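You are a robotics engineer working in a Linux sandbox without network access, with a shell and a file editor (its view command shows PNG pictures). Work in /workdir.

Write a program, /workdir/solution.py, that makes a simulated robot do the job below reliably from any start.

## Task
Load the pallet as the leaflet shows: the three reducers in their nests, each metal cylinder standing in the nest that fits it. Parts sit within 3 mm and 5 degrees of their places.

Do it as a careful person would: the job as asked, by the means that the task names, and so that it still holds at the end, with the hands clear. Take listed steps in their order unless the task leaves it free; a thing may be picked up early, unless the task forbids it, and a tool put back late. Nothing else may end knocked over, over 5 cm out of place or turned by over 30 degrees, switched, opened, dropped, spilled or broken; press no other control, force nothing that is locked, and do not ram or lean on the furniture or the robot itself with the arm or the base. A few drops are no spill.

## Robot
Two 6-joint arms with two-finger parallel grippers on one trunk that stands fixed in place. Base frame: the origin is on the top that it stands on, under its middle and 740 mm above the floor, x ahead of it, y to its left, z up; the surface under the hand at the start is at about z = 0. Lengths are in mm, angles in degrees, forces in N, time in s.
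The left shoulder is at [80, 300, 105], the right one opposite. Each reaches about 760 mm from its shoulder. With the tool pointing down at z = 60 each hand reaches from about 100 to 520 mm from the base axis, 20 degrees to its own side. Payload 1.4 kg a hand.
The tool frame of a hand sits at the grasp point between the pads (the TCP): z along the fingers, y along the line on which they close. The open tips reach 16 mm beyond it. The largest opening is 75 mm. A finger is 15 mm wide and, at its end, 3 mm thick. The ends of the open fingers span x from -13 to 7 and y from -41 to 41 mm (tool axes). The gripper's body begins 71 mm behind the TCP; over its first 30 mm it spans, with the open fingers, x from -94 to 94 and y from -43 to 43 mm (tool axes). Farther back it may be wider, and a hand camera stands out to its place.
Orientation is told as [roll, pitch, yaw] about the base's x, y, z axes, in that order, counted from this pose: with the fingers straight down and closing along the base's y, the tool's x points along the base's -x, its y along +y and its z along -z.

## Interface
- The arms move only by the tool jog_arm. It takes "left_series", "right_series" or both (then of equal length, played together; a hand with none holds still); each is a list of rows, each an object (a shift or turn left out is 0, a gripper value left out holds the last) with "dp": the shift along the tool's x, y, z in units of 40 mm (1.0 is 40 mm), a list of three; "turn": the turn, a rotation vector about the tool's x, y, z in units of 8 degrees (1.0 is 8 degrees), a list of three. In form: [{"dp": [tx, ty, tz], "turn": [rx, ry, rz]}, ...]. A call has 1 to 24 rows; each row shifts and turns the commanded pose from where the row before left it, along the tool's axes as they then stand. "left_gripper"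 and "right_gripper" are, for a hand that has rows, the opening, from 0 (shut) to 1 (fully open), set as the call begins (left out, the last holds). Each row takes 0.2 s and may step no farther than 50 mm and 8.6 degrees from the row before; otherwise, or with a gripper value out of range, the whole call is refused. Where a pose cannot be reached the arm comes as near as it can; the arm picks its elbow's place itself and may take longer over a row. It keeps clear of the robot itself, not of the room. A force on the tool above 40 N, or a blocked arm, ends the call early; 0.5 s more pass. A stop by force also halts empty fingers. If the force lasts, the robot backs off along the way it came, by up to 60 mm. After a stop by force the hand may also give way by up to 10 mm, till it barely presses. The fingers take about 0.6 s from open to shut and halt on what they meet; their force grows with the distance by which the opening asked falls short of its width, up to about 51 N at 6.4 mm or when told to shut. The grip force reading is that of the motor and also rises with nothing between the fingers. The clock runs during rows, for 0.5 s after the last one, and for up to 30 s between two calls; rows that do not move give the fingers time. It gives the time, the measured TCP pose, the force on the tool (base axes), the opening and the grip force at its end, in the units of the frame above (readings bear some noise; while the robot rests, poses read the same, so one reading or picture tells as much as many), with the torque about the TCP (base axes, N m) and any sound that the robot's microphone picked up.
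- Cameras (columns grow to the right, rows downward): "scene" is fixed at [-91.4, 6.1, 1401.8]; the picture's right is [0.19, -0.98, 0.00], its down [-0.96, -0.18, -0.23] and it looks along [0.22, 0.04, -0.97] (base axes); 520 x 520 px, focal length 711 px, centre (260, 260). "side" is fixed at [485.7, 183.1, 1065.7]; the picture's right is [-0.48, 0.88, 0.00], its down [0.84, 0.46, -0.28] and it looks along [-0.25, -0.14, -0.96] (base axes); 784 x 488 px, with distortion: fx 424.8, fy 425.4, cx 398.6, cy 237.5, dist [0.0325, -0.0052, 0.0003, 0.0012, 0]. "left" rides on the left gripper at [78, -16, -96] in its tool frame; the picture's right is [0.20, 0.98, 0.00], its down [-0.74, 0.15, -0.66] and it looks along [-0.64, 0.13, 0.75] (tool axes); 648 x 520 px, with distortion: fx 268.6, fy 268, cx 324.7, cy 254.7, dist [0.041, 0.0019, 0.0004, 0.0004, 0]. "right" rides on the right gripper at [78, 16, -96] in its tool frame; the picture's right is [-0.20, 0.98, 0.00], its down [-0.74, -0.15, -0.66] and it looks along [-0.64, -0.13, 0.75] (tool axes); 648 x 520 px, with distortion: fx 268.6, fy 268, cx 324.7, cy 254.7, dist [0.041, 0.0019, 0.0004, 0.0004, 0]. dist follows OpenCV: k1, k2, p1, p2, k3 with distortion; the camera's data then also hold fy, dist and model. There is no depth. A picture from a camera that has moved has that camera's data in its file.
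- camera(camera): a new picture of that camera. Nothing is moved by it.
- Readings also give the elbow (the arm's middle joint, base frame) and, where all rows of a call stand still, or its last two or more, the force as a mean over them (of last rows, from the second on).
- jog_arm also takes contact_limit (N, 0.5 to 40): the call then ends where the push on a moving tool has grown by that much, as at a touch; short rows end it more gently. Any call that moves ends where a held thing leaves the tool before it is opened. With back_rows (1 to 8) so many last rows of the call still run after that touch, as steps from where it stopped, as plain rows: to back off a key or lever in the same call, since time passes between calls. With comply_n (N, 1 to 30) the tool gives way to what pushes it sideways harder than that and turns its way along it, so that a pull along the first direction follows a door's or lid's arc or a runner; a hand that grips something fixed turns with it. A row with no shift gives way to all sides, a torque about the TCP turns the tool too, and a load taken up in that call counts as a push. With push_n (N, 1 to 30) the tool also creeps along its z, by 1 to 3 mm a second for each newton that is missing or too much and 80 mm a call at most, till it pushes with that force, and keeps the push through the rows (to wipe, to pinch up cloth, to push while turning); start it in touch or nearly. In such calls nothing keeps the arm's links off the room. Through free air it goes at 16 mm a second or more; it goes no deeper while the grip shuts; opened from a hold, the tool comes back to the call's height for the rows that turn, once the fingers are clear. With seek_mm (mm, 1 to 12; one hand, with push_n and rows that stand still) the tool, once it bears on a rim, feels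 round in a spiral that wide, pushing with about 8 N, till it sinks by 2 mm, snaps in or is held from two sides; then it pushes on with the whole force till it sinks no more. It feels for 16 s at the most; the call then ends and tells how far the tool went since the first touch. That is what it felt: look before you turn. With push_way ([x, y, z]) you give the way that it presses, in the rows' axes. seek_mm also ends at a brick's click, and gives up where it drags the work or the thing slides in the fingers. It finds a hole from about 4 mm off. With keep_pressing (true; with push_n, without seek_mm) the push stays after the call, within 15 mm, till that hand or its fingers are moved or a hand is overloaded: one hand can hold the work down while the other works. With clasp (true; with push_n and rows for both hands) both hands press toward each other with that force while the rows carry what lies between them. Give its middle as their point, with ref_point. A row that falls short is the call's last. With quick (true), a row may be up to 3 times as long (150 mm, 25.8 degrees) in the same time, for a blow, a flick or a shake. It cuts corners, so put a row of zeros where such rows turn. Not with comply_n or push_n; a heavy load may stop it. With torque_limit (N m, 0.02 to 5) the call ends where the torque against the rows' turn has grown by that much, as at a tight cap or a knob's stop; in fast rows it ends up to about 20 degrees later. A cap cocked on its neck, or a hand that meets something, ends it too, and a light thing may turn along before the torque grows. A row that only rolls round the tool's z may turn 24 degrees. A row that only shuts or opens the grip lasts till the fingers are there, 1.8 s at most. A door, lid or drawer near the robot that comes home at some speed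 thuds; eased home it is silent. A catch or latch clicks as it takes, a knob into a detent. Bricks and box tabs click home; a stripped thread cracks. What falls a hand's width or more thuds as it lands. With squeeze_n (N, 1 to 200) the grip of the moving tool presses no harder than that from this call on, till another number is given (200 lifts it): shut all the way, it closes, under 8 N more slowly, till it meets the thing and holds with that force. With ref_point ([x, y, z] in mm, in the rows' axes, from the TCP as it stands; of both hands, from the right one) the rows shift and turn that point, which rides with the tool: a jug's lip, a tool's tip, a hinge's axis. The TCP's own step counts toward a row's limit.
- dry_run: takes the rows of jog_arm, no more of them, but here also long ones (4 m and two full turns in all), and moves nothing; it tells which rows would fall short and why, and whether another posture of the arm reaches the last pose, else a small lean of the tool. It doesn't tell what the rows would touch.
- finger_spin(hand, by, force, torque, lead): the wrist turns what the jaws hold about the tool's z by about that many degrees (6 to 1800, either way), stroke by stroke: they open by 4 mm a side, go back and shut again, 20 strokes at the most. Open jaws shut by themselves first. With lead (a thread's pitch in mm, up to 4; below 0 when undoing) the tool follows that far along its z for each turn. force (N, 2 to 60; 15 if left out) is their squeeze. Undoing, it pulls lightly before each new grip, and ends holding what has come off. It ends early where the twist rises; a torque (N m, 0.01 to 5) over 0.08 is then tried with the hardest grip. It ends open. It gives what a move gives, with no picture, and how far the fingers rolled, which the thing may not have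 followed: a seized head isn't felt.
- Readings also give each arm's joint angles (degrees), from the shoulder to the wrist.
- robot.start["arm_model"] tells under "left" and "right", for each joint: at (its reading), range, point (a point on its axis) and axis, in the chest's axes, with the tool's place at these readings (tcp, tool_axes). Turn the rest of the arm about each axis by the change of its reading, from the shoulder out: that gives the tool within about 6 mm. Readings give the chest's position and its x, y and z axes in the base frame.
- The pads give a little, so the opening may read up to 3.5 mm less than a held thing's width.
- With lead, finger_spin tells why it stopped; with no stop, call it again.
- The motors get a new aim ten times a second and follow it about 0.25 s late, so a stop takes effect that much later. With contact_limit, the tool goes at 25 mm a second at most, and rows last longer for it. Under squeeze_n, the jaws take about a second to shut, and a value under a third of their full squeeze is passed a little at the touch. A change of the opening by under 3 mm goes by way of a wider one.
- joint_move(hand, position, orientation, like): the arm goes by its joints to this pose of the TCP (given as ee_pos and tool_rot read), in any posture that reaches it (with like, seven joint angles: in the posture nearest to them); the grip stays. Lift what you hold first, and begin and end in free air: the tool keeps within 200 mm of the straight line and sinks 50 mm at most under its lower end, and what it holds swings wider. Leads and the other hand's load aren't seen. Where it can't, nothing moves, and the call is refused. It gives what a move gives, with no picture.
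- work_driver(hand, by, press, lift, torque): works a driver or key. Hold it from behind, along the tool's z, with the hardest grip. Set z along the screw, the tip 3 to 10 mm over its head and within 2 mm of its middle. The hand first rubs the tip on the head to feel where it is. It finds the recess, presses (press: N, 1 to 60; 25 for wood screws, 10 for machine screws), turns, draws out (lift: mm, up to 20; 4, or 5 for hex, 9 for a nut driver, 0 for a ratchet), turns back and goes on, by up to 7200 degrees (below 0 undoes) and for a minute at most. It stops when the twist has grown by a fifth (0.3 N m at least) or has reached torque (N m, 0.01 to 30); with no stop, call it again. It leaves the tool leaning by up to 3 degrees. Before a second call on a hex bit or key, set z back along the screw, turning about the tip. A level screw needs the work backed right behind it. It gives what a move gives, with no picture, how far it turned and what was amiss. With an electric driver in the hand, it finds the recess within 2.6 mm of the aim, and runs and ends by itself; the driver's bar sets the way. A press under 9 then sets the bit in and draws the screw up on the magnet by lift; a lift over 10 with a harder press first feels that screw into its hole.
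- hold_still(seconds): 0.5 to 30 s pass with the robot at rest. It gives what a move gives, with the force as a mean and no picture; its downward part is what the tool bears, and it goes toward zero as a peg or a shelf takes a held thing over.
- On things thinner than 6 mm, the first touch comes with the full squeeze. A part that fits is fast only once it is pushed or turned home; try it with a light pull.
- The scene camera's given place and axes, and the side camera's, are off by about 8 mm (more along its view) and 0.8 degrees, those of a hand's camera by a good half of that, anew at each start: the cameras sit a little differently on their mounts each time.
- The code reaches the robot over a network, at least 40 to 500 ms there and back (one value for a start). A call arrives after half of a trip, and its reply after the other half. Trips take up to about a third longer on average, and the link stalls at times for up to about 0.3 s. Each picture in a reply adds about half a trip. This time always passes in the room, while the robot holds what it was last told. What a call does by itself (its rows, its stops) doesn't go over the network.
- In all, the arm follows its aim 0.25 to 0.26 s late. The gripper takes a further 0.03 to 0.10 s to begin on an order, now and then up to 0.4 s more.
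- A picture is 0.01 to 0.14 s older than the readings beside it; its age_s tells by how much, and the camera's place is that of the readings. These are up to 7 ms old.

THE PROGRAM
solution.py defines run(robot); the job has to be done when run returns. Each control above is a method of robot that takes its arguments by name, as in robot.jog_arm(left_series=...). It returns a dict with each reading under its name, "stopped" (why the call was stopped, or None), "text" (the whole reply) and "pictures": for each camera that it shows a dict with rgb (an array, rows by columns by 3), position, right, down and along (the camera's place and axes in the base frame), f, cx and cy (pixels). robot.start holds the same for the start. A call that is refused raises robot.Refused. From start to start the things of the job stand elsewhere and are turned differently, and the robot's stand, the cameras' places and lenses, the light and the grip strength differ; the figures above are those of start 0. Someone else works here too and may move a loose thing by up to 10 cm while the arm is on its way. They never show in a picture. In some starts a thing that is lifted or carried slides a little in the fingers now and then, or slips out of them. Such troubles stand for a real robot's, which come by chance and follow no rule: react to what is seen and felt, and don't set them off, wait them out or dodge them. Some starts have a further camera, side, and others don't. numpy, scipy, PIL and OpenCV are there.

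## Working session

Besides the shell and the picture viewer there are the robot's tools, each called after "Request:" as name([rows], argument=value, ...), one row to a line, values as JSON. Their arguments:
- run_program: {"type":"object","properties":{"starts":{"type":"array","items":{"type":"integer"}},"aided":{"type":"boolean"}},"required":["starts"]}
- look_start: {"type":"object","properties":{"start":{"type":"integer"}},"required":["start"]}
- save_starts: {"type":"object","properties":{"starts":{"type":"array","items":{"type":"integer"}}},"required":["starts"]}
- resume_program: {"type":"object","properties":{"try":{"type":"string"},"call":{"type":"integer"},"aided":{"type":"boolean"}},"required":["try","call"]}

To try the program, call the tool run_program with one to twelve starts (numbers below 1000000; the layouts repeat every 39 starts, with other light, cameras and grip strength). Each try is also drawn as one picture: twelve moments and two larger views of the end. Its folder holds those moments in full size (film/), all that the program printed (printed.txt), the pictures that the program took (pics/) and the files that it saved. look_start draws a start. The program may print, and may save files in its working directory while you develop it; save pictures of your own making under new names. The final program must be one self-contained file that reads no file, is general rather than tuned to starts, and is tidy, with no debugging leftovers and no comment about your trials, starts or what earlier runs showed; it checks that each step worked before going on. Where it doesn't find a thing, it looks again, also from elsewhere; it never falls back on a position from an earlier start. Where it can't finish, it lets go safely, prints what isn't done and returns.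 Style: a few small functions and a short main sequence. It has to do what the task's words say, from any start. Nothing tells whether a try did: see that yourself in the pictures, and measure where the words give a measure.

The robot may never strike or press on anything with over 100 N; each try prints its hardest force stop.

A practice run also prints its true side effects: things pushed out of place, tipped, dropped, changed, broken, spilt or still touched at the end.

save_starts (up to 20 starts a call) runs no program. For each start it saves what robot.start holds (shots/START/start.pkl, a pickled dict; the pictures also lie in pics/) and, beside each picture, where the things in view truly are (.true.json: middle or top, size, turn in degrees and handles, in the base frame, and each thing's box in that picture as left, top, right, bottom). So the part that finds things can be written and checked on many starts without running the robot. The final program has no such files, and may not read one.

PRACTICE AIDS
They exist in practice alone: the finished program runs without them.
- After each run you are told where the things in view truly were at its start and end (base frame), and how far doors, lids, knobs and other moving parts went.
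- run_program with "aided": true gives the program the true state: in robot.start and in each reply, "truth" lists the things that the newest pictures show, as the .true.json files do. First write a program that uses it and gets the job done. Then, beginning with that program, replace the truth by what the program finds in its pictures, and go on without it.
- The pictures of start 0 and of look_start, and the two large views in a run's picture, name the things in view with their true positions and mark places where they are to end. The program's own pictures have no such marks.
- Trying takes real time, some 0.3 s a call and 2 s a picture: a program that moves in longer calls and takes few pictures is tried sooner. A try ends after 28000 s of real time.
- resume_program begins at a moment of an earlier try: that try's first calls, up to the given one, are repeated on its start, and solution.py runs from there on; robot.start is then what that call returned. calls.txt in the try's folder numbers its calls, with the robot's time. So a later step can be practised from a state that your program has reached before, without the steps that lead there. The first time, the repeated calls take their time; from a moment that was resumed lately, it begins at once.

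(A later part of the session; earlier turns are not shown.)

```bash
cd /workdir && cat src/10_geometry.py src/20_shapes.py src/30_view.py
```

```text
"""Loads the pallet as its leaflet shows.

Both hand cameras are first calibrated on the pallet's nests. Each part is then found by its outline and
colour, gripped, lined up over its nest by sight, lowered in and checked. Lengths are in mm, angles in degrees.
"""
from contextlib import suppress
from copy import copy
from dataclasses import dataclass
from functools import partial
from itertools import product

import cv2
import numpy as np
from scipy.ndimage import map_coordinates, maximum_filter
from scipy.optimize import least_squares
from scipy.spatial.distance import cdist
from scipy.spatial.transform import Rotation

inv, norm = np.linalg.inv, np.linalg.norm


# ---------------------------------------------------------------- poses

def pose(position=(0, 0, 0), turn=(0, 0, 0)):
    """The 4 x 4 pose with this position and rotation vector."""
    result = np.eye(4)
    result[:3, :3] = cv2.Rodrigues(np.radians(np.asarray(turn, float)))[0]
    result[:3, 3] = position
    return result


def flat_pose(x, y, yaw=0.0, z=0.0):
    return pose((x, y, z), (0, 0, yaw))


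def rotation_vector(frame):
    return Rotation.from_matrix(frame[:3, :3]).as_rotvec(degrees=True)


def apply(frame, points):
    return np.asarray(points) @ frame[:3, :3].T + frame[:3, 3]


def bearing(vector):
    return np.degrees(np.arctan2(vector[1], vector[0]))


def unit(vectors):
    return vectors / (norm(vectors, axis=-1, keepdims=True) + 1e-9)


def lean(frame):
    """How far a frame's z is from pointing up."""
    return np.degrees(np.arccos(np.clip(frame[2, 2], -1, 1)))


def pointing(position, axis):
    """The pose whose z is this axis and whose y is level."""
    return pose(position, (0, 0, bearing(axis))) @ pose(turn=(0, np.degrees(np.arccos(np.clip(axis[2], -1, 1))), 0))


# ---------------------------------------------------------------- the arms' kinematics

SIDES = {"left": 1, "right": -1}
FINGERS_DOWN = np.diag([-1.0, 1, -1, 1])
LOWEST = np.array([-148, -88, 2, -88, 2, -118.0])
HIGHEST = np.array([173, 118, 175, 88, 178, 118.0])
SHOULDER_OUT, UPPER_ARM, FOREARM, WRIST_DROP = 20.0, 264.0, (245.0, 60.0), 74.0
WRIST_IN_TOOL = np.array([-44.0, 0, -166.3])


def arm_base(side):
    return np.array([60.0, 300.0 * SIDES[side], 105.0])


def tool_pose(position, yaw, tilt):
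    """Fingers down, turned by yaw, and leaning so that they point ahead by tilt."""
    return pose(position, (0, 0, yaw)) @ pose(turn=(0, -tilt, 0)) @ FINGERS_DOWN


def links(side, joints):
    """The frames of shoulder, elbow, forearm's end, wrist and tool."""
    sign = SIDES[side]
    shoulder = pose(arm_base(side), (0, 0, -sign * joints[0])) @ pose((SHOULDER_OUT, 0, 0), (0, joints[1], 0))
    elbow = shoulder @ pose((0, 0, UPPER_ARM), (0, joints[2] - 90, 0))
    forearm = elbow @ pose((FOREARM[0], 0, FOREARM[1]), (0, joints[3] - 90, 0))
    wrist = forearm @ pose((0, 0, -WRIST_DROP), (sign * (joints[4] - 90), 0, 0))
    tool = wrist @ pose(turn=(0, 0, sign * joints[5])) @ FINGERS_DOWN @ pose(-WRIST_IN_TOOL)
    return shoulder, elbow, forearm, wrist, tool


def forward(side, joints):
    return links(side, joints)[-1]


def inverse(side, tool):
    """The joint angles for a tool pose; they are NaN where it is too far away."""
    sign = SIDES[side]
    wrist = apply(tool, WRIST_IN_TOOL) - arm_base(side)
    swing = bearing(wrist)
    in_plane = flat_pose(0, 0, -swing) @ tool
    pitch, sway = np.arctan2(-in_plane[0, 2], -in_plane[2, 2]), np.degrees(np.arcsin(in_plane[1, 2]))
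    roll = bearing((pose(turn=(-sway, 0, 0)) @ pose(turn=(0, -np.degrees(pitch), 0)) @ in_plane @ FINGERS_DOWN)[:, 0])
    out = norm(wrist[:2]) - SHOULDER_OUT + WRIST_DROP * np.sin(pitch)
    up = wrist[2] + WRIST_DROP * np.cos(pitch)
    forearm = np.hypot(*FOREARM)
    cosine = (out ** 2 + up ** 2 - UPPER_ARM ** 2 - forearm ** 2) / (2 * UPPER_ARM * forearm)
    if abs(cosine) > 1:
        return np.full(6, np.nan)
    bend = np.arccos(cosine)
    shoulder = np.degrees(np.arctan2(out, up) - np.arctan2(forearm * np.sin(bend), UPPER_ARM + forearm * cosine))
    elbow = np.degrees(bend + np.arctan2(FOREARM[1], FOREARM[0]))
    return np.array([-sign * swing, shoulder, elbow, np.degrees(pitch) + 180 - shoulder - elbow,
                     90 + sign * sway, sign * roll])


def joint_room(joints):
    """How far the joints are from their stops and the elbow from being straight; negative if out of reach."""
    if np.isnan(joints).any():
        return -90.0
    return min((joints - LOWEST).min(), (HIGHEST - joints).min(), (joints[2] - 24) / 2)


# ---------------------------------------------------------------- the things of the job
# A tube is (x, y, inner radius, outer radius, bottom, top) in its thing's frame, whose origin is on the table.
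# An outline is an array of edge points, each with its place, its tangent and the way out of the material.

UP = np.array([0, 0, 1.0])
PLATE_TOP, NEST_TOP, NEST_BORE, NEST_RADIUS, CHAMFER = 14.0, 32.0, 25.7, 33.4, 2.0
PLATE_LENGTH, PLATE_WIDTH, BAR_WIDTH, BAR_TOP = 385.0, 109.4, 24.0, 32.0
NESTS = {letter: np.array([-116.5 + 83 * i, 8.0, PLATE_TOP]) for i, letter in enumerate("ABCD")}
BAR, YELLOW = np.array([(BAR_WIDTH / 2 - PLATE_LENGTH / 2, y, BAR_TOP) for y in (-45, 0, 45)]), (35, 62)
BARREL = 25.0       # radius of a reducer's narrow end
SIDE_GRIP = 40.0    # the fingers' angle to a part's axis from which on they hold it from the side
LEAFLET_WIDTH, LEAFLET_DEPTH, LEAFLET_HEIGHT, LEAFLET_LEAN = 420.0, 193.0, 265.0, 138.0


@dataclass(frozen=True)
class Part:
    name: str
    nest: str
    radius: float
    height: float
    rim: float           # how high the rim of its hole is above the plate
    hue: tuple = None    # from, to; None for grey metal
    bore: float = 0.0    # radius of a reducer's hole

    @property
    def opening(self):
        return min(2 * self.radius + 22, OPEN)

    @property
    def body(self):
        """The length of its widest stretch, which for a reducer is the flange, and the height of that one's middle."""
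        length = self.height - self.rim if self.bore else self.height
        return length, self.height - length / 2

    def grip(self, tilt):
        """The pose of the tool that holds this part. From above, the finger tips stay clear of the rim when it is
        seated; from the side, they stay clear of the table when it lies; from below, they stay clear of a flange."""
        sine, cosine = np.sin(np.radians(tilt)), np.cos(np.radians(tilt))
        if abs(tilt) < SIDE_GRIP:
            tip = (max(self.rim + (2 if self.bore else 4), self.height - 30) + 6 * abs(sine)) * UP
        elif abs(tilt) < 110:
            past = min(self.radius - 6, 10) / abs(sine)
            tip = (past * sine, 0, self.height - min(self.body[0] / 2, 16) - past * cosine)
        else:
            tip = (6 * sine, 0, 16 - 6 * abs(sine))
        return tool_pose(tip, 0, tilt) @ pose(-FINGER_TIP)

    def ends_up(self, frame):
        """The poses that look like frame: a cylinder is the same either way round."""
        return [frame] if self.bore else [frame, self.turned_over(frame)]

    def turned_over(self, frame):
        return frame @ pose(2 * self.body[1] * UP, (0, 180, 0))

    def outline(self, eye):
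        return silhouette(self.tubes, eye)

    def all_edges(self, eye):
        return silhouette(self.tubes, eye, since=0)

    def rims(self, count=8):
        return np.concatenate([circle(z * UP, self.radius, count=count)[:, 0] for z in (0, self.height)])

    @property
    def tubes(self):
        top, radius, bore = self.height, self.radius, self.bore
        if bore:
            return np.array([(0, 0, bore, BARREL - 1, 0, 1), (0, 0, bore, BARREL, 1, self.rim),
                             (0, 0, bore, radius, self.rim, top - CHAMFER), (0, 0, bore + CHAMFER, radius, top - CHAMFER, top)])
        return np.array([(0, 0, 0, radius - 1, 0, 1), (0, 0, 0, radius, 1, top - 1), (0, 0, 0, radius - 1, top - 1, top)])

    @property
    def seated_tubes(self):
        x, y, z = NESTS[self.nest]
        return self.tubes + (x, y, 0, 0, z, z)


# In the order of the leaflet's steps; nest A is the one beside the yellow bar.
PARTS = [Part("blue reducer", "A", 29, 32, rim=18, hue=(195, 250), bore=20.7),
         Part("red reducer", "B", 29, 32, rim=18, hue=(-20, 12), bore=13.2),
         Part("green reducer", "D", 29, 32, rim=18, hue=(105, 170), bore=16.7),
         Part("steel cylinder", "A", 20, 58, rim=32),
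         Part("copper cylinder", "B", 12.5, 75, rim=32, hue=(10, 32)),
         Part("aluminium cylinder", "C", 25, 70, rim=18),
         Part("brass cylinder", "D", 16, 65, rim=32, hue=(32, 62))]
NEST_TUBES = np.array([(x, y, NEST_BORE + widened, NEST_RADIUS, bottom, top) for x, y, _ in NESTS.values()
                       for widened, bottom, top in ((0, PLATE_TOP, NEST_TOP - CHAMFER),
                                                    (CHAMFER, NEST_TOP - CHAMFER, NEST_TOP))])


def circle(centre, radius, outward=(1, 1), count=48, span=360):
    """A level arc around the x axis' direction; outward gives the way out as (radial, up)."""
    angles = np.radians((np.arange(count) + 0.5) / count * span - span / 2)
    radial = np.c_[np.cos(angles), np.sin(angles), np.zeros(count)]
    return np.stack([centre + radius * radial, np.cross(UP, radial), outward[0] * radial + outward[1] * UP], 1)


def segment(start, end, outward, count):
    start, end = np.array(start, float), np.array(end, float)
    places = start + (np.arange(count)[:, None] + 0.5) / count * (end - start)
    return np.stack(np.broadcast_arrays(places, unit(end - start), np.array(outward, float)), 1)


def crosses(points, eye, tubes, since=0.0):
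    """Which lines from these points to the eye pass through a tube; since < 0 prolongs them behind the points."""
    x, y, inner, outer, bottom, top = np.reshape(tubes, (-1, 6)).T[:, :, None]
    dx, dy, dz = (eye - points).T + 1e-9
    x, y = points[:, 0] - x, points[:, 1] - y
    ends = (bottom - points[:, 2]) / dz, (top - points[:, 2]) / dz
    first, last = np.maximum(np.minimum(*ends), since), np.minimum(np.maximum(*ends), 1)
    nearest = np.clip(-(x * dx + y * dy) / (dx ** 2 + dy ** 2), first, last)
    at_first, at_last, least = (np.hypot(x + t * dx, y + t * dy) for t in (first, last, nearest))
    return ((first < last) & (least < outer) & (np.maximum(at_first, at_last) > inner)).any(0)


def silhouette(tubes, eye, since=-1.0):
    """The edges at which these tubes stand out against the background; with since = 0, all their visible edges."""
    edges = []
    for x, y, inner, outer, bottom, top in tubes:
        for radius, outward in ((outer, 1), (inner, -1))[:2 if inner else 1]:
            edges += [circle((x, y, bottom), radius, (outward, -1)), circle((x, y, top), radius, (outward, 1))]
        to_eye = eye[:2] - (x, y)
        if norm(to_eye) > outer and top - bottom > 5:
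            for turn in np.array([-1, 1]) * np.arccos(outer / norm(to_eye)) + np.radians(bearing(to_eye)):
                out = np.array([np.cos(turn), np.sin(turn), 0])
                edges.append(segment(outer * out + (x, y, bottom), outer * out + (x, y, top), out, int(top - bottom) // 4))
    edges = np.concatenate(edges)
    return edges[~crosses(edges[:, 0] + 0.05 * edges[:, 2], eye, tubes, since)]


def exposed(edges, eye, load):
    """Those of these edges that neither the nests nor the parts in them hide."""
    tubes = np.concatenate([NEST_TUBES] + [part.seated_tubes for part in load])
    return edges[~crosses(edges[:, 0] + 0.05 * edges[:, 2] + 0.1 * UP, eye, tubes)]


def seated_outline(eye, part, load):
    """The outline of what stands out of a part's nest, in the pallet's frame."""
    tubes = part.seated_tubes[-2:] * (1, 1, 0, 1, 1, 1)
    return exposed(silhouette(tubes, eye), eye, load)


def pallet_outline(eye, load=()):
    """The nests with the reducers in them, the plate's far edges and the bar's foot; the plate is the brighter side."""
    end, half, bar = PLATE_LENGTH / 2, PLATE_WIDTH / 2, BAR_WIDTH - PLATE_LENGTH / 2
    edges = [silhouette(NEST_TUBES, eye)] + [seated_outline(eye, part, []) for part in load if part.bore]
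    for y in (-half, half):
        if eye[1] * np.sign(y) < half:
            edges.append(segment((bar, y, PLATE_TOP), (end, y, PLATE_TOP), (0, -np.sign(y), 0), 40))
    if eye[0] < end:
        edges.append(segment((end, -half, PLATE_TOP), (end, half, PLATE_TOP), (-1, 0, 0), 12))
    if eye[0] > bar:
        edges.append(segment((bar, -half, PLATE_TOP), (bar, half, PLATE_TOP), (1, 0, 0), 12))
    return exposed(np.concatenate(edges), eye, load)


# The finger's cross-sections in the tool frame: z, x of its front edge, thickness. Its back edge is straight.
FINGER_BACK, FINGER_TIP, OPEN = 7.7, np.array([2.0, 0, 16]), 75.0
FINGER = np.array([(12.3, -7.2, 1.8), (6.3, -12.9, 2.9), (-3.7, -20.8, 4.6), (-13.7, -27.4, 6.3), (-28.7, -37.7, 12.2),
                   (-52, -68, 24), (-71, -94, 24)])
GRIPPER_BODY = np.array([(x, y, z) for x in (-94, -60, -25, 10) for y in (-45, -15, 15, 45) for z in (-69, -105)])
# The robot's camera post with its foot, and the arms' feet.
FIXTURES = np.array([(0, 0, 0, 52, 0, 110), (0, 0, 0, 28, 0, 900), (60, 300, 0, 48, 0, 150), (60, -300, 0, 48, 0, 150)])


def finger_corners(width, sign):
    """The four corners of each cross-section of one finger."""
    return np.array([[(x, sign * (width / 2 + y), z) for x in (FINGER_BACK, front) for y in (0, thickness)]
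                     for z, front, thickness in FINGER])


def finger_outline(width):
    edges = []
    for sign in (-1, 1):
        corners = finger_corners(width, sign)
        edges.append(segment(corners[0, 0], corners[0, 1], (1, 0, 1), 3))
        for near, far in zip(corners[:4], corners[1:5]):
            edges += [segment(near[1], far[1], (0, sign, 0), 6), segment(near[2], far[2], (0, -sign, 0), 6)]
    return np.concatenate(edges)


# ---------------------------------------------------------------- pictures

@dataclass
class Fit:
    frame: np.ndarray     # the pose at which the outline lies on the picture's edges
    share: float          # how much of the visible outline found its edge
    count: int            # how many of its points did
    weight: np.ndarray    # information matrix of a small shift and turn of that pose


def camera_pose(picture):
    frame = pose(picture["position"])
    axes = np.array([picture["right"], picture["down"], picture["along"]])
    frame[:3, :3] = Rotation.from_matrix(axes.T).as_matrix()
    return frame


class View:
    """An undistorted picture, the pose of its camera and a mask of what the robot itself hides in it."""

    def __init__(self, picture):
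        self.focal = np.array([picture["f"], picture.get("fy", picture["f"])])
        self.centre = np.array([picture["cx"], picture["cy"]])
        matrix = np.array([[self.focal[0], 0, self.centre[0]], [0, self.focal[1], self.centre[1]], [0, 0, 1]])
        distortion = np.array(picture.get("dist", np.zeros(5)), float)
        rgb = np.asarray(picture["rgb"], np.float32)
        self.image = cv2.GaussianBlur(cv2.undistort(rgb, matrix, distortion), (0, 0), 0.6)
        inside = cv2.undistort(np.ones(rgb.shape[:2], np.uint8), matrix, distortion)
        self.hidden = 1 - cv2.erode(inside, np.ones((7, 7)), borderValue=0)
        self.pose = camera_pose(picture)

    @property
    def eye(self):
        return self.pose[:3, 3]

    def pixels(self, points):
        local = apply(inv(self.pose), points)
        depth = np.maximum(local[..., 2:], 1e-3)
        return np.clip(local[..., :2] / depth * self.focal + self.centre, -1e4, 1e4)

    def sample(self, layer, pixels):
        """The layer's values at the nearest pixels; the picture's border stands for all beyond it."""
        index = np.rint(pixels).astype(int)
        return layer[index[..., 1].clip(0, layer.shape[0] - 1), index[..., 0].clip(0, layer.shape[1] - 1)]

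    def shows(self, points):
        return self.sample(self.hidden, self.pixels(points)) == 0

    def hide(self, corners, margin=3):
        """Masks the convex body with these corners."""
        corners = np.reshape(corners, (-1, 3))
        corners = corners[apply(inv(self.pose), corners)[:, 2] > 15]
        if len(corners) > 2:
            hull = cv2.convexHull(self.pixels(corners).astype(np.int32))
            cv2.fillConvexPoly(self.hidden, hull, 1)
            cv2.polylines(self.hidden, [hull], True, 1, 2 * margin + 1)

    def project(self, edges):
        """Pixels and outward normals of an outline given in the base frame."""
        pixels = self.pixels(edges[..., 0, :])
        along = unit(self.pixels(edges[..., 0, :] + 0.1 * edges[..., 1, :]) - pixels)
        normals = along[..., ::-1] * (-1, 1)
        outward = self.pixels(edges[..., 0, :] + 0.1 * edges[..., 2, :]) - pixels
        return pixels, normals * np.where((outward * normals).sum(-1, keepdims=True) < 0, -1, 1)

    def edge_field(self, blur):
        """Each pixel's edge direction as a doubled angle, near 1 in size on clean edges of any contrast."""
        shade = np.log(self.image + 25)
        gradient = cv2.Sobel(shade, -1, 1, 0, scale=1 / 8) + 1j * cv2.Sobel(shade, -1, 0, 1, scale=1 / 8)
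        square = (gradient ** 2).mean(2)
        layers = cv2.GaussianBlur(np.dstack([square.real, square.imag, (abs(gradient) ** 2).mean(2)]), (0, 0), 1)
        field = cv2.GaussianBlur(layers[..., :2] / (layers[..., 2:] + 0.02 ** 2), (0, 0), blur)
        return (field[..., 0] + 1j * field[..., 1]) * (1 - self.hidden)

    def agreement(self, field, edges):
        """For each point of an outline, how well the picture's edges run along it, and whether it is in view."""
        pixels = self.pixels(edges[..., 0, :])
        along = unit(self.pixels(edges[..., 0, :] + edges[..., 1, :]) - pixels)
        agrees = -(self.sample(field, pixels) * (along[..., 0] - 1j * along[..., 1]) ** 2).real
        return agrees, self.sample(self.hidden, pixels) == 0

    def search(self, outline, frame, pivot, ranges, blur):
        """The pose near frame at which the outline agrees best; ranges lists the shifts and turns about pivot to try."""
        changes = np.stack(np.meshgrid(*ranges), -1).reshape(-1, 6)
        frames = np.array([pivot @ pose(by[:3], by[3:]) @ inv(pivot) @ frame for by in changes])
        edges, field = outline(apply(inv(frame), self.eye)), self.edge_field(blur)
        return frames[np.argmax([self.agreement(field, placed(tried, edges))[0].sum() for tried in frames])]

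    def nearest_edges(self, pixels, normals, reach, signed):
        """How far along each normal the best edge lies, and its contrast. Signed edges get brighter outward."""
        steps = np.arange(-reach - 1, reach + 1.1, 0.5)
        across = normals[:, None, None, ::-1] * (-1, 1) * np.arange(-2, 3)[:, None]
        places = pixels[:, None, None] + normals[:, None, None] * steps[:, None, None] + across
        profile = np.stack([map_coordinates(layer, [places[..., 1], places[..., 0]], order=1, mode="nearest").mean(2)
                            for layer in np.moveaxis(self.image, 2, 0)], -1)
        slope, steps = profile[:, 2:] - profile[:, :-2], steps[1:-1]
        slope = slope.mean(2) if signed else norm(slope, axis=2) / np.sqrt(3)
        peaks = (slope[:, 1:-1] >= slope[:, :-2]) & (slope[:, 1:-1] >= slope[:, 2:])
        best = np.argmax(peaks * slope[:, 1:-1] * np.exp(-(steps[1:-1] / reach) ** 2), 1) + 1
        before, peak, after = (slope[np.arange(len(best)), best + i] for i in (-1, 0, 1))
        shift = np.clip((before - after) / np.minimum(before - 2 * peak + after, -1e-6) / 4, -0.5, 0.5)
        return steps[best] + shift, peak * peaks.any(1)

    def fit(self, outline, frame, doubt, pivot=None, reaches=(6, 4, 3, 2, 2), signed=False, in_front=()):
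        """Moves a thing from frame till its outline lies on the picture's edges.

        outline gives the edges for an eye in the thing's frame. doubt tells how far frame may be off, as shifts
        along and turns about the axes of pivot. in_front lists tubes in the base frame that may hide it.
        """
        pivot = frame if pivot is None else pivot
        doubt, change = np.array(doubt, float), np.zeros(6)

        def moved(by):
            return pivot @ pose(by[:3], by[3:]) @ inv(pivot) @ frame

        for reach in reaches:
            local = outline(apply(inv(moved(change)), self.eye))
            edges = placed(moved(change), local)
            pixels, normals = self.project(edges)
            seen = (self.sample(self.hidden, pixels) == 0) & ~crosses(edges[:, 0], self.eye, in_front)
            if seen.sum() < 12:
                return Fit(frame, 0.0, 0, np.zeros((6, 6)))
            points, pixels, normals = local[seen, 0], pixels[seen], normals[seen]
            offsets, contrast = self.nearest_edges(pixels, normals, reach, signed)
            slopes = np.stack([((self.pixels(apply(moved(change + 0.01 * step), points)) - pixels) * normals).sum(1)
                               for step in np.eye(6)], 1) / 0.01
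            step, misses = np.zeros(6), offsets
            for scale in np.geomspace(reach, max(reach / 5, 0.5), 6):
                weights = np.clip((contrast - 2) / 6, 0, 1) / (1 + (misses / scale) ** 2) ** 2 / max(scale, 0.7) ** 2
                weight = slopes.T * weights @ slopes
                step = np.linalg.solve(weight + np.diag(doubt ** -2), slopes.T @ (weights * offsets) - change / doubt ** 2)
                misses = offsets - slopes @ step
            change += step
        found = (abs(misses) < 0.8) & (contrast > 3)
        share = np.average(found, weights=1 / (cdist(pixels, pixels) < 3).sum(1))
        return Fit(moved(change), share, found.sum(), weight)


def placed(frame, edges):
    result = edges @ frame[:3, :3].T
    result[..., 0, :] += frame[:3, 3]
    return result
```

```bash
cd /workdir && cat src/40_finding.py src/50_arm.py src/60_cell.py
```

```text
# ---------------------------------------------------------------- finding things on the table

CELL = 5.0
TABLE = np.stack(np.meshgrid(np.arange(-60, 760, CELL), np.arange(-800, 800, CELL), 0, indexing="ij"), -1)[:, :, 0]


def sketch(radius, length, bore):
    """The main edges of a round thing about its middle, for an eye on its +x and +z side."""
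    end = length / 2 * UP
    edges = [circle(end, radius, count=16), circle(-end, radius, count=8, span=160)]
    edges += [segment((0, y, 0) - end, (0, y, 0) + end, UP, int(length) // 10) for y in (-radius, radius)]
    return np.concatenate(edges + [circle(end, bore, count=12)] * (bore > 0))


def facing(view, middles, axes, vectors):
    """Copies of these vectors, one for each middle, with their z along its axis and with x and z facing the camera."""
    to_eye = view.eye - middles
    z = axes * np.sign((axes * to_eye).sum(1, keepdims=True))
    y = unit(np.cross(z, to_eye))
    turns = np.array([np.cross(y, z), y, z], np.float32)
    return np.moveaxis(np.tensordot(vectors.astype(np.float32), turns, 1), -2, 0)


def edge_score(view, edges, middles, axes=UP, blur=1.0):
    """How well the picture shows this sketch about each middle, from 0 to 1."""
    edges = facing(view, middles, axes, edges[:, :2])
    edges[:, :, 0] += middles[:, None]
    agrees, seen = view.agreement(view.edge_field(blur), edges)
    return np.maximum(agrees.sum(1) / np.maximum(seen.sum(1), 0.7 * seen.shape[1]), 0)


def coloured(view, hue):
    """Which pixels have a clear colour within this range of hues, or none if the range is None."""
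    shade, saturation, _ = cv2.split(cv2.cvtColor(view.image + 5, cv2.COLOR_RGB2HSV))
    if hue is None:
        return saturation < 0.3
    return ((shade - hue[0]) % 360 < hue[1] - hue[0]) & (saturation > 0.35)


def best_match(pattern, yaws):
    """The best score and flat pose of a pattern of (layer over the table, points at which to read it)."""
    matches = []
    for yaw in yaws:
        score = sum(np.roll(layer, -np.rint(shift[:2] / CELL).astype(int), (0, 1))
                    for layer, points in pattern for shift in apply(flat_pose(0, 0, yaw), points))
        matches.append((score.max(), *TABLE.reshape(-1, 3)[score.argmax(), :2], yaw))
    score, *place = max(matches)
    return score, flat_pose(*place)


def guess_pallet(view):
    """Where a picture best shows four nests in a row with the yellow bar at their end; a full match scores 5.5."""
    rings = np.zeros(TABLE.shape[:2], np.float32)
    seen = view.shows(TABLE + NEST_TOP * UP)
    ring = sketch(NEST_RADIUS, NEST_TOP - PLATE_TOP, NEST_BORE + 1)
    rings[seen] = edge_score(view, ring, TABLE[seen] + (NEST_TOP + PLATE_TOP) / 2 * UP)
    yellow = view.sample(coloured(view, YELLOW), view.pixels(TABLE + BAR_TOP * UP)) & seen
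    yellow = cv2.blur(maximum_filter(yellow.astype(np.float32), 3), (3, 3))
    return best_match([(maximum_filter(rings, 3), list(NESTS.values())), (yellow / 2, BAR)], range(0, 360, 3))


def find_leaflet(views):
    """The middle of the leaflet's foot: from all sides its leaning face is bright, and the room around it is dark."""
    pattern, half = [], LEAFLET_WIDTH / 2
    for z, inside, outside in ((0, [], np.linspace(-half, half, 12)), (8, np.linspace(8 - half, half - 8, 12), []),
                               *((z, [8 - half, 0, half - 8], [-8 - half, 8 + half]) for z in (30, 70, 110, 160))):
        pixels = [view.pixels(TABLE + z * UP) for view in views]
        seen = np.array([view.sample(view.hidden, at) == 0 for view, at in zip(views, pixels)])
        shade = np.array([view.sample(np.log(view.image.min(2) + 25), at) for view, at in zip(views, pixels)])
        layer = ((shade - np.log(100)) * seen).sum(0) / (seen.sum(0) + 1)
        x = z * LEAFLET_LEAN / LEAFLET_HEIGHT if z else -8
        pattern += [(sign * layer, [(x, y, z) for y in ys]) for sign, ys in ((1, inside), (-1, outside)) if len(ys)]
    return best_match(pattern, range(-45, 46))[1]


def colour_score(view, part, middles, axes):
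    """The share of a part's end and side that has its colour, were its body about each middle."""
    end = part.body[0] / 2 * UP
    points = [circle(end, (part.radius + part.bore) / 2, count=5)]
    points += [circle(share * end, part.radius, count=2, span=120) for share in (-0.5, 0.4)]
    pixels = view.pixels(facing(view, middles, axes, np.concatenate(points)[:, 0]) + middles[:, None])
    seen = view.sample(view.hidden, pixels) == 0
    return (view.sample(coloured(view, part.hue), pixels) & seen).sum(1) / np.maximum(seen.sum(1), 1)


def likeness(view, part, middles, axes=UP, blur=1.0):
    """How much the picture looks as if this part's body were about each middle, from 0 to 1."""
    axes = np.broadcast_to(axes, middles.shape)
    score = colour_score(view, part, middles, axes)
    likely = score > 0.4
    score[likely] *= edge_score(view, sketch(part.radius, part.body[0], part.bore), middles[likely], axes[likely], blur)
    return score * likely


def evidence(views, part, middles, axes, blur):
    """For each pose of a part's body, its mean likeness in those pictures that show it."""
    total, weights = np.zeros(len(middles)), np.full(len(middles), 0.2)
    for view in views:
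        weight = view.sight(middles - 25 * UP)
        weights += weight
        for chunk in np.array_split(np.flatnonzero(weight), len(middles) // 40000 + 1):
            total[chunk] += weight[chunk] * likeness(view, part, middles[chunk], axes[chunk], blur)
    return total / weights


# ---------------------------------------------------------------- moving an arm

FRICTION = np.array([0.45, 1.25, 1.2, 1.35, 1.2, 1.2])    # how far each joint trails its command
MOST_LAG, ROW_SHIFT, ROW_TURN = 5.0, 30.0, 5.5


class Trouble(Exception):
    """A step did not go as it should."""


class Arm:
    """One arm. Joint angles here are the true ones, that is the readings plus their calibrated offsets."""

    def __init__(self, robot, side):
        self.robot, self.side = robot, side
        self.offsets = np.zeros(6)
        self.lag = np.array([-FRICTION, FRICTION])    # command minus reading, after moving down and up
        self.empty_lag = self.lag
        self.read(robot.start)
        self.command = self.readings
        self.given_mount = inv(self.tool) @ camera_pose(robot.start["pictures"][side])
        self.mount = self.given_mount
        self.part = self.held = None                  # what it holds, and the pose of that in the tool frame
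        self.first_view = HandView(robot.start["pictures"][side], self)

    @property
    def joints(self):
        return self.readings + self.offsets

    @property
    def tool(self):
        return forward(self.side, self.joints)

    def read(self, reply):
        tool = pose(reply[self.side + "_ee_pos"])
        tool[:3, :3] = Rotation.from_euler("xyz", reply[self.side + "_tool_rot"], degrees=True).as_matrix()
        self.readings = inverse(self.side, tool @ FINGERS_DOWN)
        self.opening = reply[self.side + "_grip_width"]

    def holds(self, part):
        return 2 * (BARREL if part.bore else part.radius) - 5 < self.opening < 2 * part.radius + 2

    def release(self):
        """Forgets the held part, and gives it."""
        part, self.part, self.lag = self.part, None, self.empty_lag
        return part

    def series(self, commands):
        """The rows that lead from the commanded pose through these joint readings."""
        tools = [forward(self.side, joints) for joints in [self.command, *commands]]
        steps = [inv(before) @ after for before, after in zip(tools, tools[1:])]
        return {self.side + "_series": [{"dp": (step[:3, 3] / 40).tolist(), "turn": (rotation_vector(step) / 8).tolist()}
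                                        for step in steps]}

    def allows(self, poses):
        """Whether the arm would pass through these joint angles without shying away from the robot's body."""
        return "would fall short" not in self.robot.dry_run(**self.series(np.array(poses) - self.offsets))["text"]

    def rows_needed(self, start, goal):
        tools = [forward(self.side, joints) for joints in np.linspace(start, goal, 4)]
        steps = [inv(before) @ after for before, after in zip(tools, tools[1:])]
        return 3 * max(max(norm(step[:3, 3]) / ROW_SHIFT, norm(rotation_vector(step)) / ROW_TURN) for step in steps)

    def send(self, commands, **more):
        """One call with a row for each of these joint readings; gives why it was stopped, if it was."""
        reply = self.robot.jog_arm(**self.series(commands), **more)
        self.command = commands[-1]
        self.read(reply)
        stopped = reply["stopped"] or ("out of reach" in reply["text"] and "stopped short of its goal")
        if stopped:
            self.command_present_pose()
        return stopped

    def jog(self, commands):
        """Commands these joint readings, one row each where a row can step that far."""
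        commands = list(np.clip(commands, LOWEST, HIGHEST))
        commands = [row for pair in zip([self.command] + commands, commands)
                    for row in np.linspace(*pair, int(self.rows_needed(*pair) / 1.4) + 2)[1:]]
        for first in range(0, len(commands), 24):
            stopped = self.send(commands[first:first + 24])
            if self.part and not self.holds(self.part):
                raise Trouble(f"the {self.part.name} slipped out of the fingers")
            if stopped:
                raise Trouble(f"the {self.side} arm was {stopped}")

    def command_present_pose(self):
        """After a stop the commanded pose is unknown, so it is set anew."""
        self.command = self.readings + self.lag.mean(0)
        tool = forward(self.side, self.command)
        angles = Rotation.from_matrix((tool @ FINGERS_DOWN)[:3, :3]).as_euler("xyz", degrees=True)
        with suppress(self.robot.Refused):
            self.read(self.robot.joint_move(hand=self.side, position=tool[:3, 3].tolist(), orientation=angles.tolist(),
                                            like=np.insert(self.readings, 2, 0).tolist()))

    def set_opening(self, opening):
        self.send([self.command], **{self.side + "_gripper": min(opening / OPEN, 1)})

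    def move(self, joints, pace=1.0, free=True):
        """Goes to these joint angles, leading each joint by its lag; in free air it learns the lags from its miss."""
        if self.room(joints) < 0:
            raise Trouble(f"a pose is out of the {self.side} arm's reach")
        start, goal = self.readings, joints - self.offsets
        way = goal - start
        rising, moving, each = (way > 0).astype(int), np.tanh(abs(way) / 0.1), np.arange(6)
        rest = self.lag.mean(0)
        lead = rest + (self.lag[rising, each] - rest) * moving
        shares = np.linspace(0, 1, int(self.rows_needed(start, goal) / pace) + 3)[1:]
        self.jog([start + lead + way * share for share in shares] + [goal + lead, goal + rest])
        miss = np.clip(goal - self.readings, -2, 2) * moving * free
        self.lag[rising, each] += 0.9 * miss
        self.lag[1 - rising, each] += 0.3 * miss * (abs(way) > 0.5)
        self.lag = self.lag.clip(-MOST_LAG, MOST_LAG)

    def reach(self, joints, tolerance, pace=0.5):
        """Moves to these joint angles, and again while the tool misses its place by more than tolerance."""
        for _ in range(3):
            self.move(joints, pace)
            if norm((self.tool - forward(self.side, joints))[:3, 3]) < tolerance:
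                break

    def room(self, joints):
        return joint_room(joints - self.offsets)

    def raised(self, tool, height):
        """The joint angles for the tool that much higher, leaning outward as far as it must to get there."""
        position = tool[:3, 3]
        axis = unit(np.cross(position - arm_base(self.side), UP))
        for angle in range(0, 30, 4):
            joints = inverse(self.side, pose(position + height * UP, angle * axis) @ pose(-position) @ tool)
            if self.room(joints) > 3:
                break
        return joints

    def look(self):
        picture = self.robot.camera(camera=self.side)["pictures"][self.side]
        self.readings = inverse(self.side, camera_pose(picture) @ inv(self.given_mount))
        return HandView(picture, self)

    def sight(self, joints, points):
        """How well the camera would see these points from there, from 0 to 1."""
        view = copy(self.first_view)
        view.pose = forward(self.side, joints) @ self.mount
        return view.sight(points)

    def spheres(self, joints, opening, loaded=True):
        """Centres and radii of spheres that fill forearm, hand and what that holds."""
        _, elbow, forearm, wrist, tool = links(self.side, joints)
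        fingers = np.concatenate([finger_corners(opening, sign) for sign in (-1, 1)])
        hand = np.concatenate([np.linspace(fingers[:, :2], fingers[:, 2:], 5).reshape(-1, 3), GRIPPER_BODY,
                               [(x, y * (opening / 2 + 1), FINGER_TIP[2]) for x in (-4, FINGER_BACK) for y in (-1, 1)]])
        if self.part and loaded:
            hand = np.concatenate([hand, apply(self.held, self.part.rims())])
        stalk = np.linspace(self.mount[:3, 3], (-44, 0, -125), 4)
        return np.concatenate([np.c_[np.linspace(elbow[:3, 3], forearm[:3, 3], 5), np.full(5, 50)],
                               np.c_[apply(wrist, [(0, 0, 0), (45, 0, 0)]), (45, 45)],
                               np.c_[apply(tool, stalk), (22, 15, 15, 40)],
                               np.c_[apply(tool, hand), np.zeros(len(hand))]])


class HandView(View):
    def __init__(self, picture, arm):
        super().__init__(picture)
        self.arm, self.readings, self.opening, self.border = arm, arm.readings, arm.opening, self.hidden
        self.update()

    def update(self):
        """Places the camera, and masks the gripper, by the arm's present calibration."""
        self.tool = forward(self.arm.side, self.readings + self.arm.offsets)
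        self.pose, self.hidden = self.tool @ self.arm.mount, self.border.copy()
        for sign in (-1, 1):
            corners = apply(self.tool, finger_corners(self.opening, sign))
            for section in range(len(corners) - 1):
                self.hide(corners[section:section + 2])
        self.hide(apply(self.tool, GRIPPER_BODY))

    def sight(self, points):
        """How well the picture shows what stands at these points, from 0 to 1."""
        whole = self.shows(points[:, None] + [(0, 0, 60), (20, 0, 0), (-20, 0, 0), (0, 20, 0), (0, -20, 0)]).all(1)
        free = ~crosses(points + 20 * UP, self.eye, FIXTURES)
        return whole * free * np.clip((750 - norm(points - self.eye, axis=1)) / 520, 0, 1) ** 2


# ---------------------------------------------------------------- the workplace, and ways through it

PARKED = np.array([0, -42, 85, 78, 90, 0.0])
# Shoulder, elbow and wrist angles that hold the hand high, from near the arm's foot to far out.
FOLDED, HALFWAY, UNFOLDED = np.array([(-35, 110, 79.0), (-3, 94, 76), (26, 65, 70)])
SAFE_GAP = 20.0


def tucked(joints):
    return np.r_[joints[0], FOLDED, 90, joints[5]]


def box_gaps(points, frame, low, high):
    local = apply(inv(frame), points)
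    return np.maximum(low - local, local - high).max(1)


def balls(points, radius):
    return np.insert(np.reshape(points, (-1, 3)), 3, radius, axis=1)


class Cell:
    """The two arms and what is known of the things around them."""

    def __init__(self, robot):
        self.robot = robot
        self.arms = [Arm(robot, side) for side in SIDES]
        self.parked_spheres = {arm: arm.spheres(PARKED, OPEN) for arm in self.arms}
        self.pallet = self.leaflet = None
        self.places = {}     # the pose of each part that is not in a hand
        self.seated = []
        self.setbacks = 0    # troubles with the part in hand; the more, the more the grips are varied
        self.widths = dict.fromkeys(SIDES, 450.0)    # how far to either side the room is known to be free
        self.random = np.random.default_rng(0)

    def other(self, arm):
        return self.arms[self.arms[0] is arm]

    def nearest_arm(self, point):
        return self.arms[int(point[1] < 0)]

    def seat(self, part):
        return self.pallet @ pose(NESTS[part.nest])

    def own_nest(self, part):
        """A part, its nest and what is in that."""
        return [part, part.nest, *(other for other in self.seated if other.nest == part.nest)]

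    def note(self, part, frame):
        self.places[part] = frame
        side = self.nearest_arm(frame[:3, 3]).side
        self.widths[side] = max(self.widths[side], abs(frame[1, 3]) + 130)

    def tubes(self, but=()):
        """Upright tubes around the parts and nests."""
        tubes = []
        for part, frame in self.places.items():
            if part not in but:
                rims = apply(frame, part.rims())
                middle = rims.mean(0)[:2]
                radius = norm(rims[:, :2] - middle, axis=1).max()
                tubes.append((*middle, part.bore * (lean(frame) < 5), radius, rims[:, 2].min(), rims[:, 2].max()))
        if self.pallet is not None:
            tubes += [(*apply(self.pallet, nest)[:2], NEST_BORE, NEST_RADIUS, PLATE_TOP, NEST_TOP)
                      for letter, nest in NESTS.items() if letter not in but]
        return np.reshape(tubes, (-1, 6))

    def gaps(self, spheres, but=()):
        """How far each sphere is from the nearest thing that stands in the room."""
        points, gaps = spheres[:, :3], []
        for x, y, inner, outer, _, top in np.concatenate([FIXTURES, self.tubes(but)]):
            distance = np.hypot(points[:, 0] - x, points[:, 1] - y)
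            gaps.append(np.maximum(np.maximum(distance - outer, (inner or -outer) - distance), points[:, 2] - top))
        if self.pallet is not None:
            low = (-PLATE_LENGTH / 2, -PLATE_WIDTH / 2, -99)
            gaps += [box_gaps(points, self.pallet, low, (x, PLATE_WIDTH / 2, z))
                     for x, z in ((PLATE_LENGTH / 2, PLATE_TOP), (BAR_WIDTH - PLATE_LENGTH / 2, BAR_TOP))]
        if self.leaflet is not None:
            half = LEAFLET_WIDTH / 2
            face = apply(inv(self.leaflet), points) @ unit(np.array([-LEAFLET_HEIGHT, 0, LEAFLET_LEAN]))
            box = box_gaps(points, self.leaflet, (0, -half, -99), (LEAFLET_DEPTH, half, LEAFLET_HEIGHT))
            gaps.append(np.maximum(face, box) - 5)
        return np.min(gaps, 0) - spheres[:, 3]

    def to_walls(self, points):
        return np.minimum(self.widths["left"] - points[:, 1], self.widths["right"] + points[:, 1])

    def clearance(self, arm, joints, opening=OPEN, but=(), loaded=True):
        """The least gap between the arm and anything else, the other arm being parked; the table may be a little nearer."""
        spheres = arm.spheres(joints, opening, loaded)
        other = self.parked_spheres[self.other(arm)]
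        apart = cdist(spheres[:, :3], other[:, :3]) - spheres[:, 3:] - other[:, 3] - 45
        wall = self.to_walls(spheres) - spheres[:, 3]
        height = (spheres[:, 2] - spheres[:, 3]).min()
        return min(self.gaps(spheres, but).min(), apart.min(), wall.min(), height + 5 * (height > 2))

    def travel(self, arm, goal):
        """Takes the raised hand to these joint angles; where the direct way is tight, it folds in first."""
        start = arm.joints

        def way(stops):
            return np.concatenate([np.linspace(*pair, 9)[1:] for pair in zip([start] + stops, stops)])

        routes = [[goal], [tucked(start), goal], [tucked(goal), goal], [tucked(start), tucked(goal), goal]]
        gaps = [min(SAFE_GAP, *(self.clearance(arm, joints, arm.opening) for joints in way(stops))) for stops in routes]
        routes = [routes[index] for index in np.argsort(np.array([1, 2, 2, 3]) - gaps) if gaps[index] >= 0]
        if not routes:
            raise Trouble(f"the {arm.side} arm has no free way")
        for joints in next((stops for stops in routes if arm.allows(way(stops))), routes[0]):
            arm.move(joints)

    def park(self, arm):
        if abs(arm.joints - PARKED).max() > 8:
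            self.travel(arm, PARKED)

    def look_around(self, arm, points, count, choice=300):
        """Pictures from those of many high poses that together show these points best."""
        self.park(self.other(arm))
        farthest, outward = (HALFWAY, -15) if self.leaflet is None else (UNFOLDED, -70)
        draws = self.random.uniform((outward, 0, 60, -105), (70, 1, 120, 105), (choice, 4))
        poses = [np.r_[swing, FOLDED + (farthest - FOLDED) * out, sway, roll] for swing, out, sway, roll in draws]
        poses = [joints for joints in poses if self.clearance(arm, joints) > SAFE_GAP]
        sights = np.array([arm.sight(joints, points) for joints in poses])
        chosen, unseen = [], np.ones(len(points))
        for _ in range(count):
            best = np.argmax(sights @ unseen)
            chosen.append(poses[best])
            unseen *= 1 - 0.7 * sights[best]
            sights[best] = 0
        views = []
        while chosen:
            self.travel(arm, chosen.pop(np.argmin(norm(np.array(chosen) - arm.joints, axis=1))))
            views.append(arm.look())
        return views

    def fixed_views(self):
        return [View(self.robot.camera(camera=name)["pictures"][name])
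                for name in self.robot.start["pictures"] if name not in SIDES]
```

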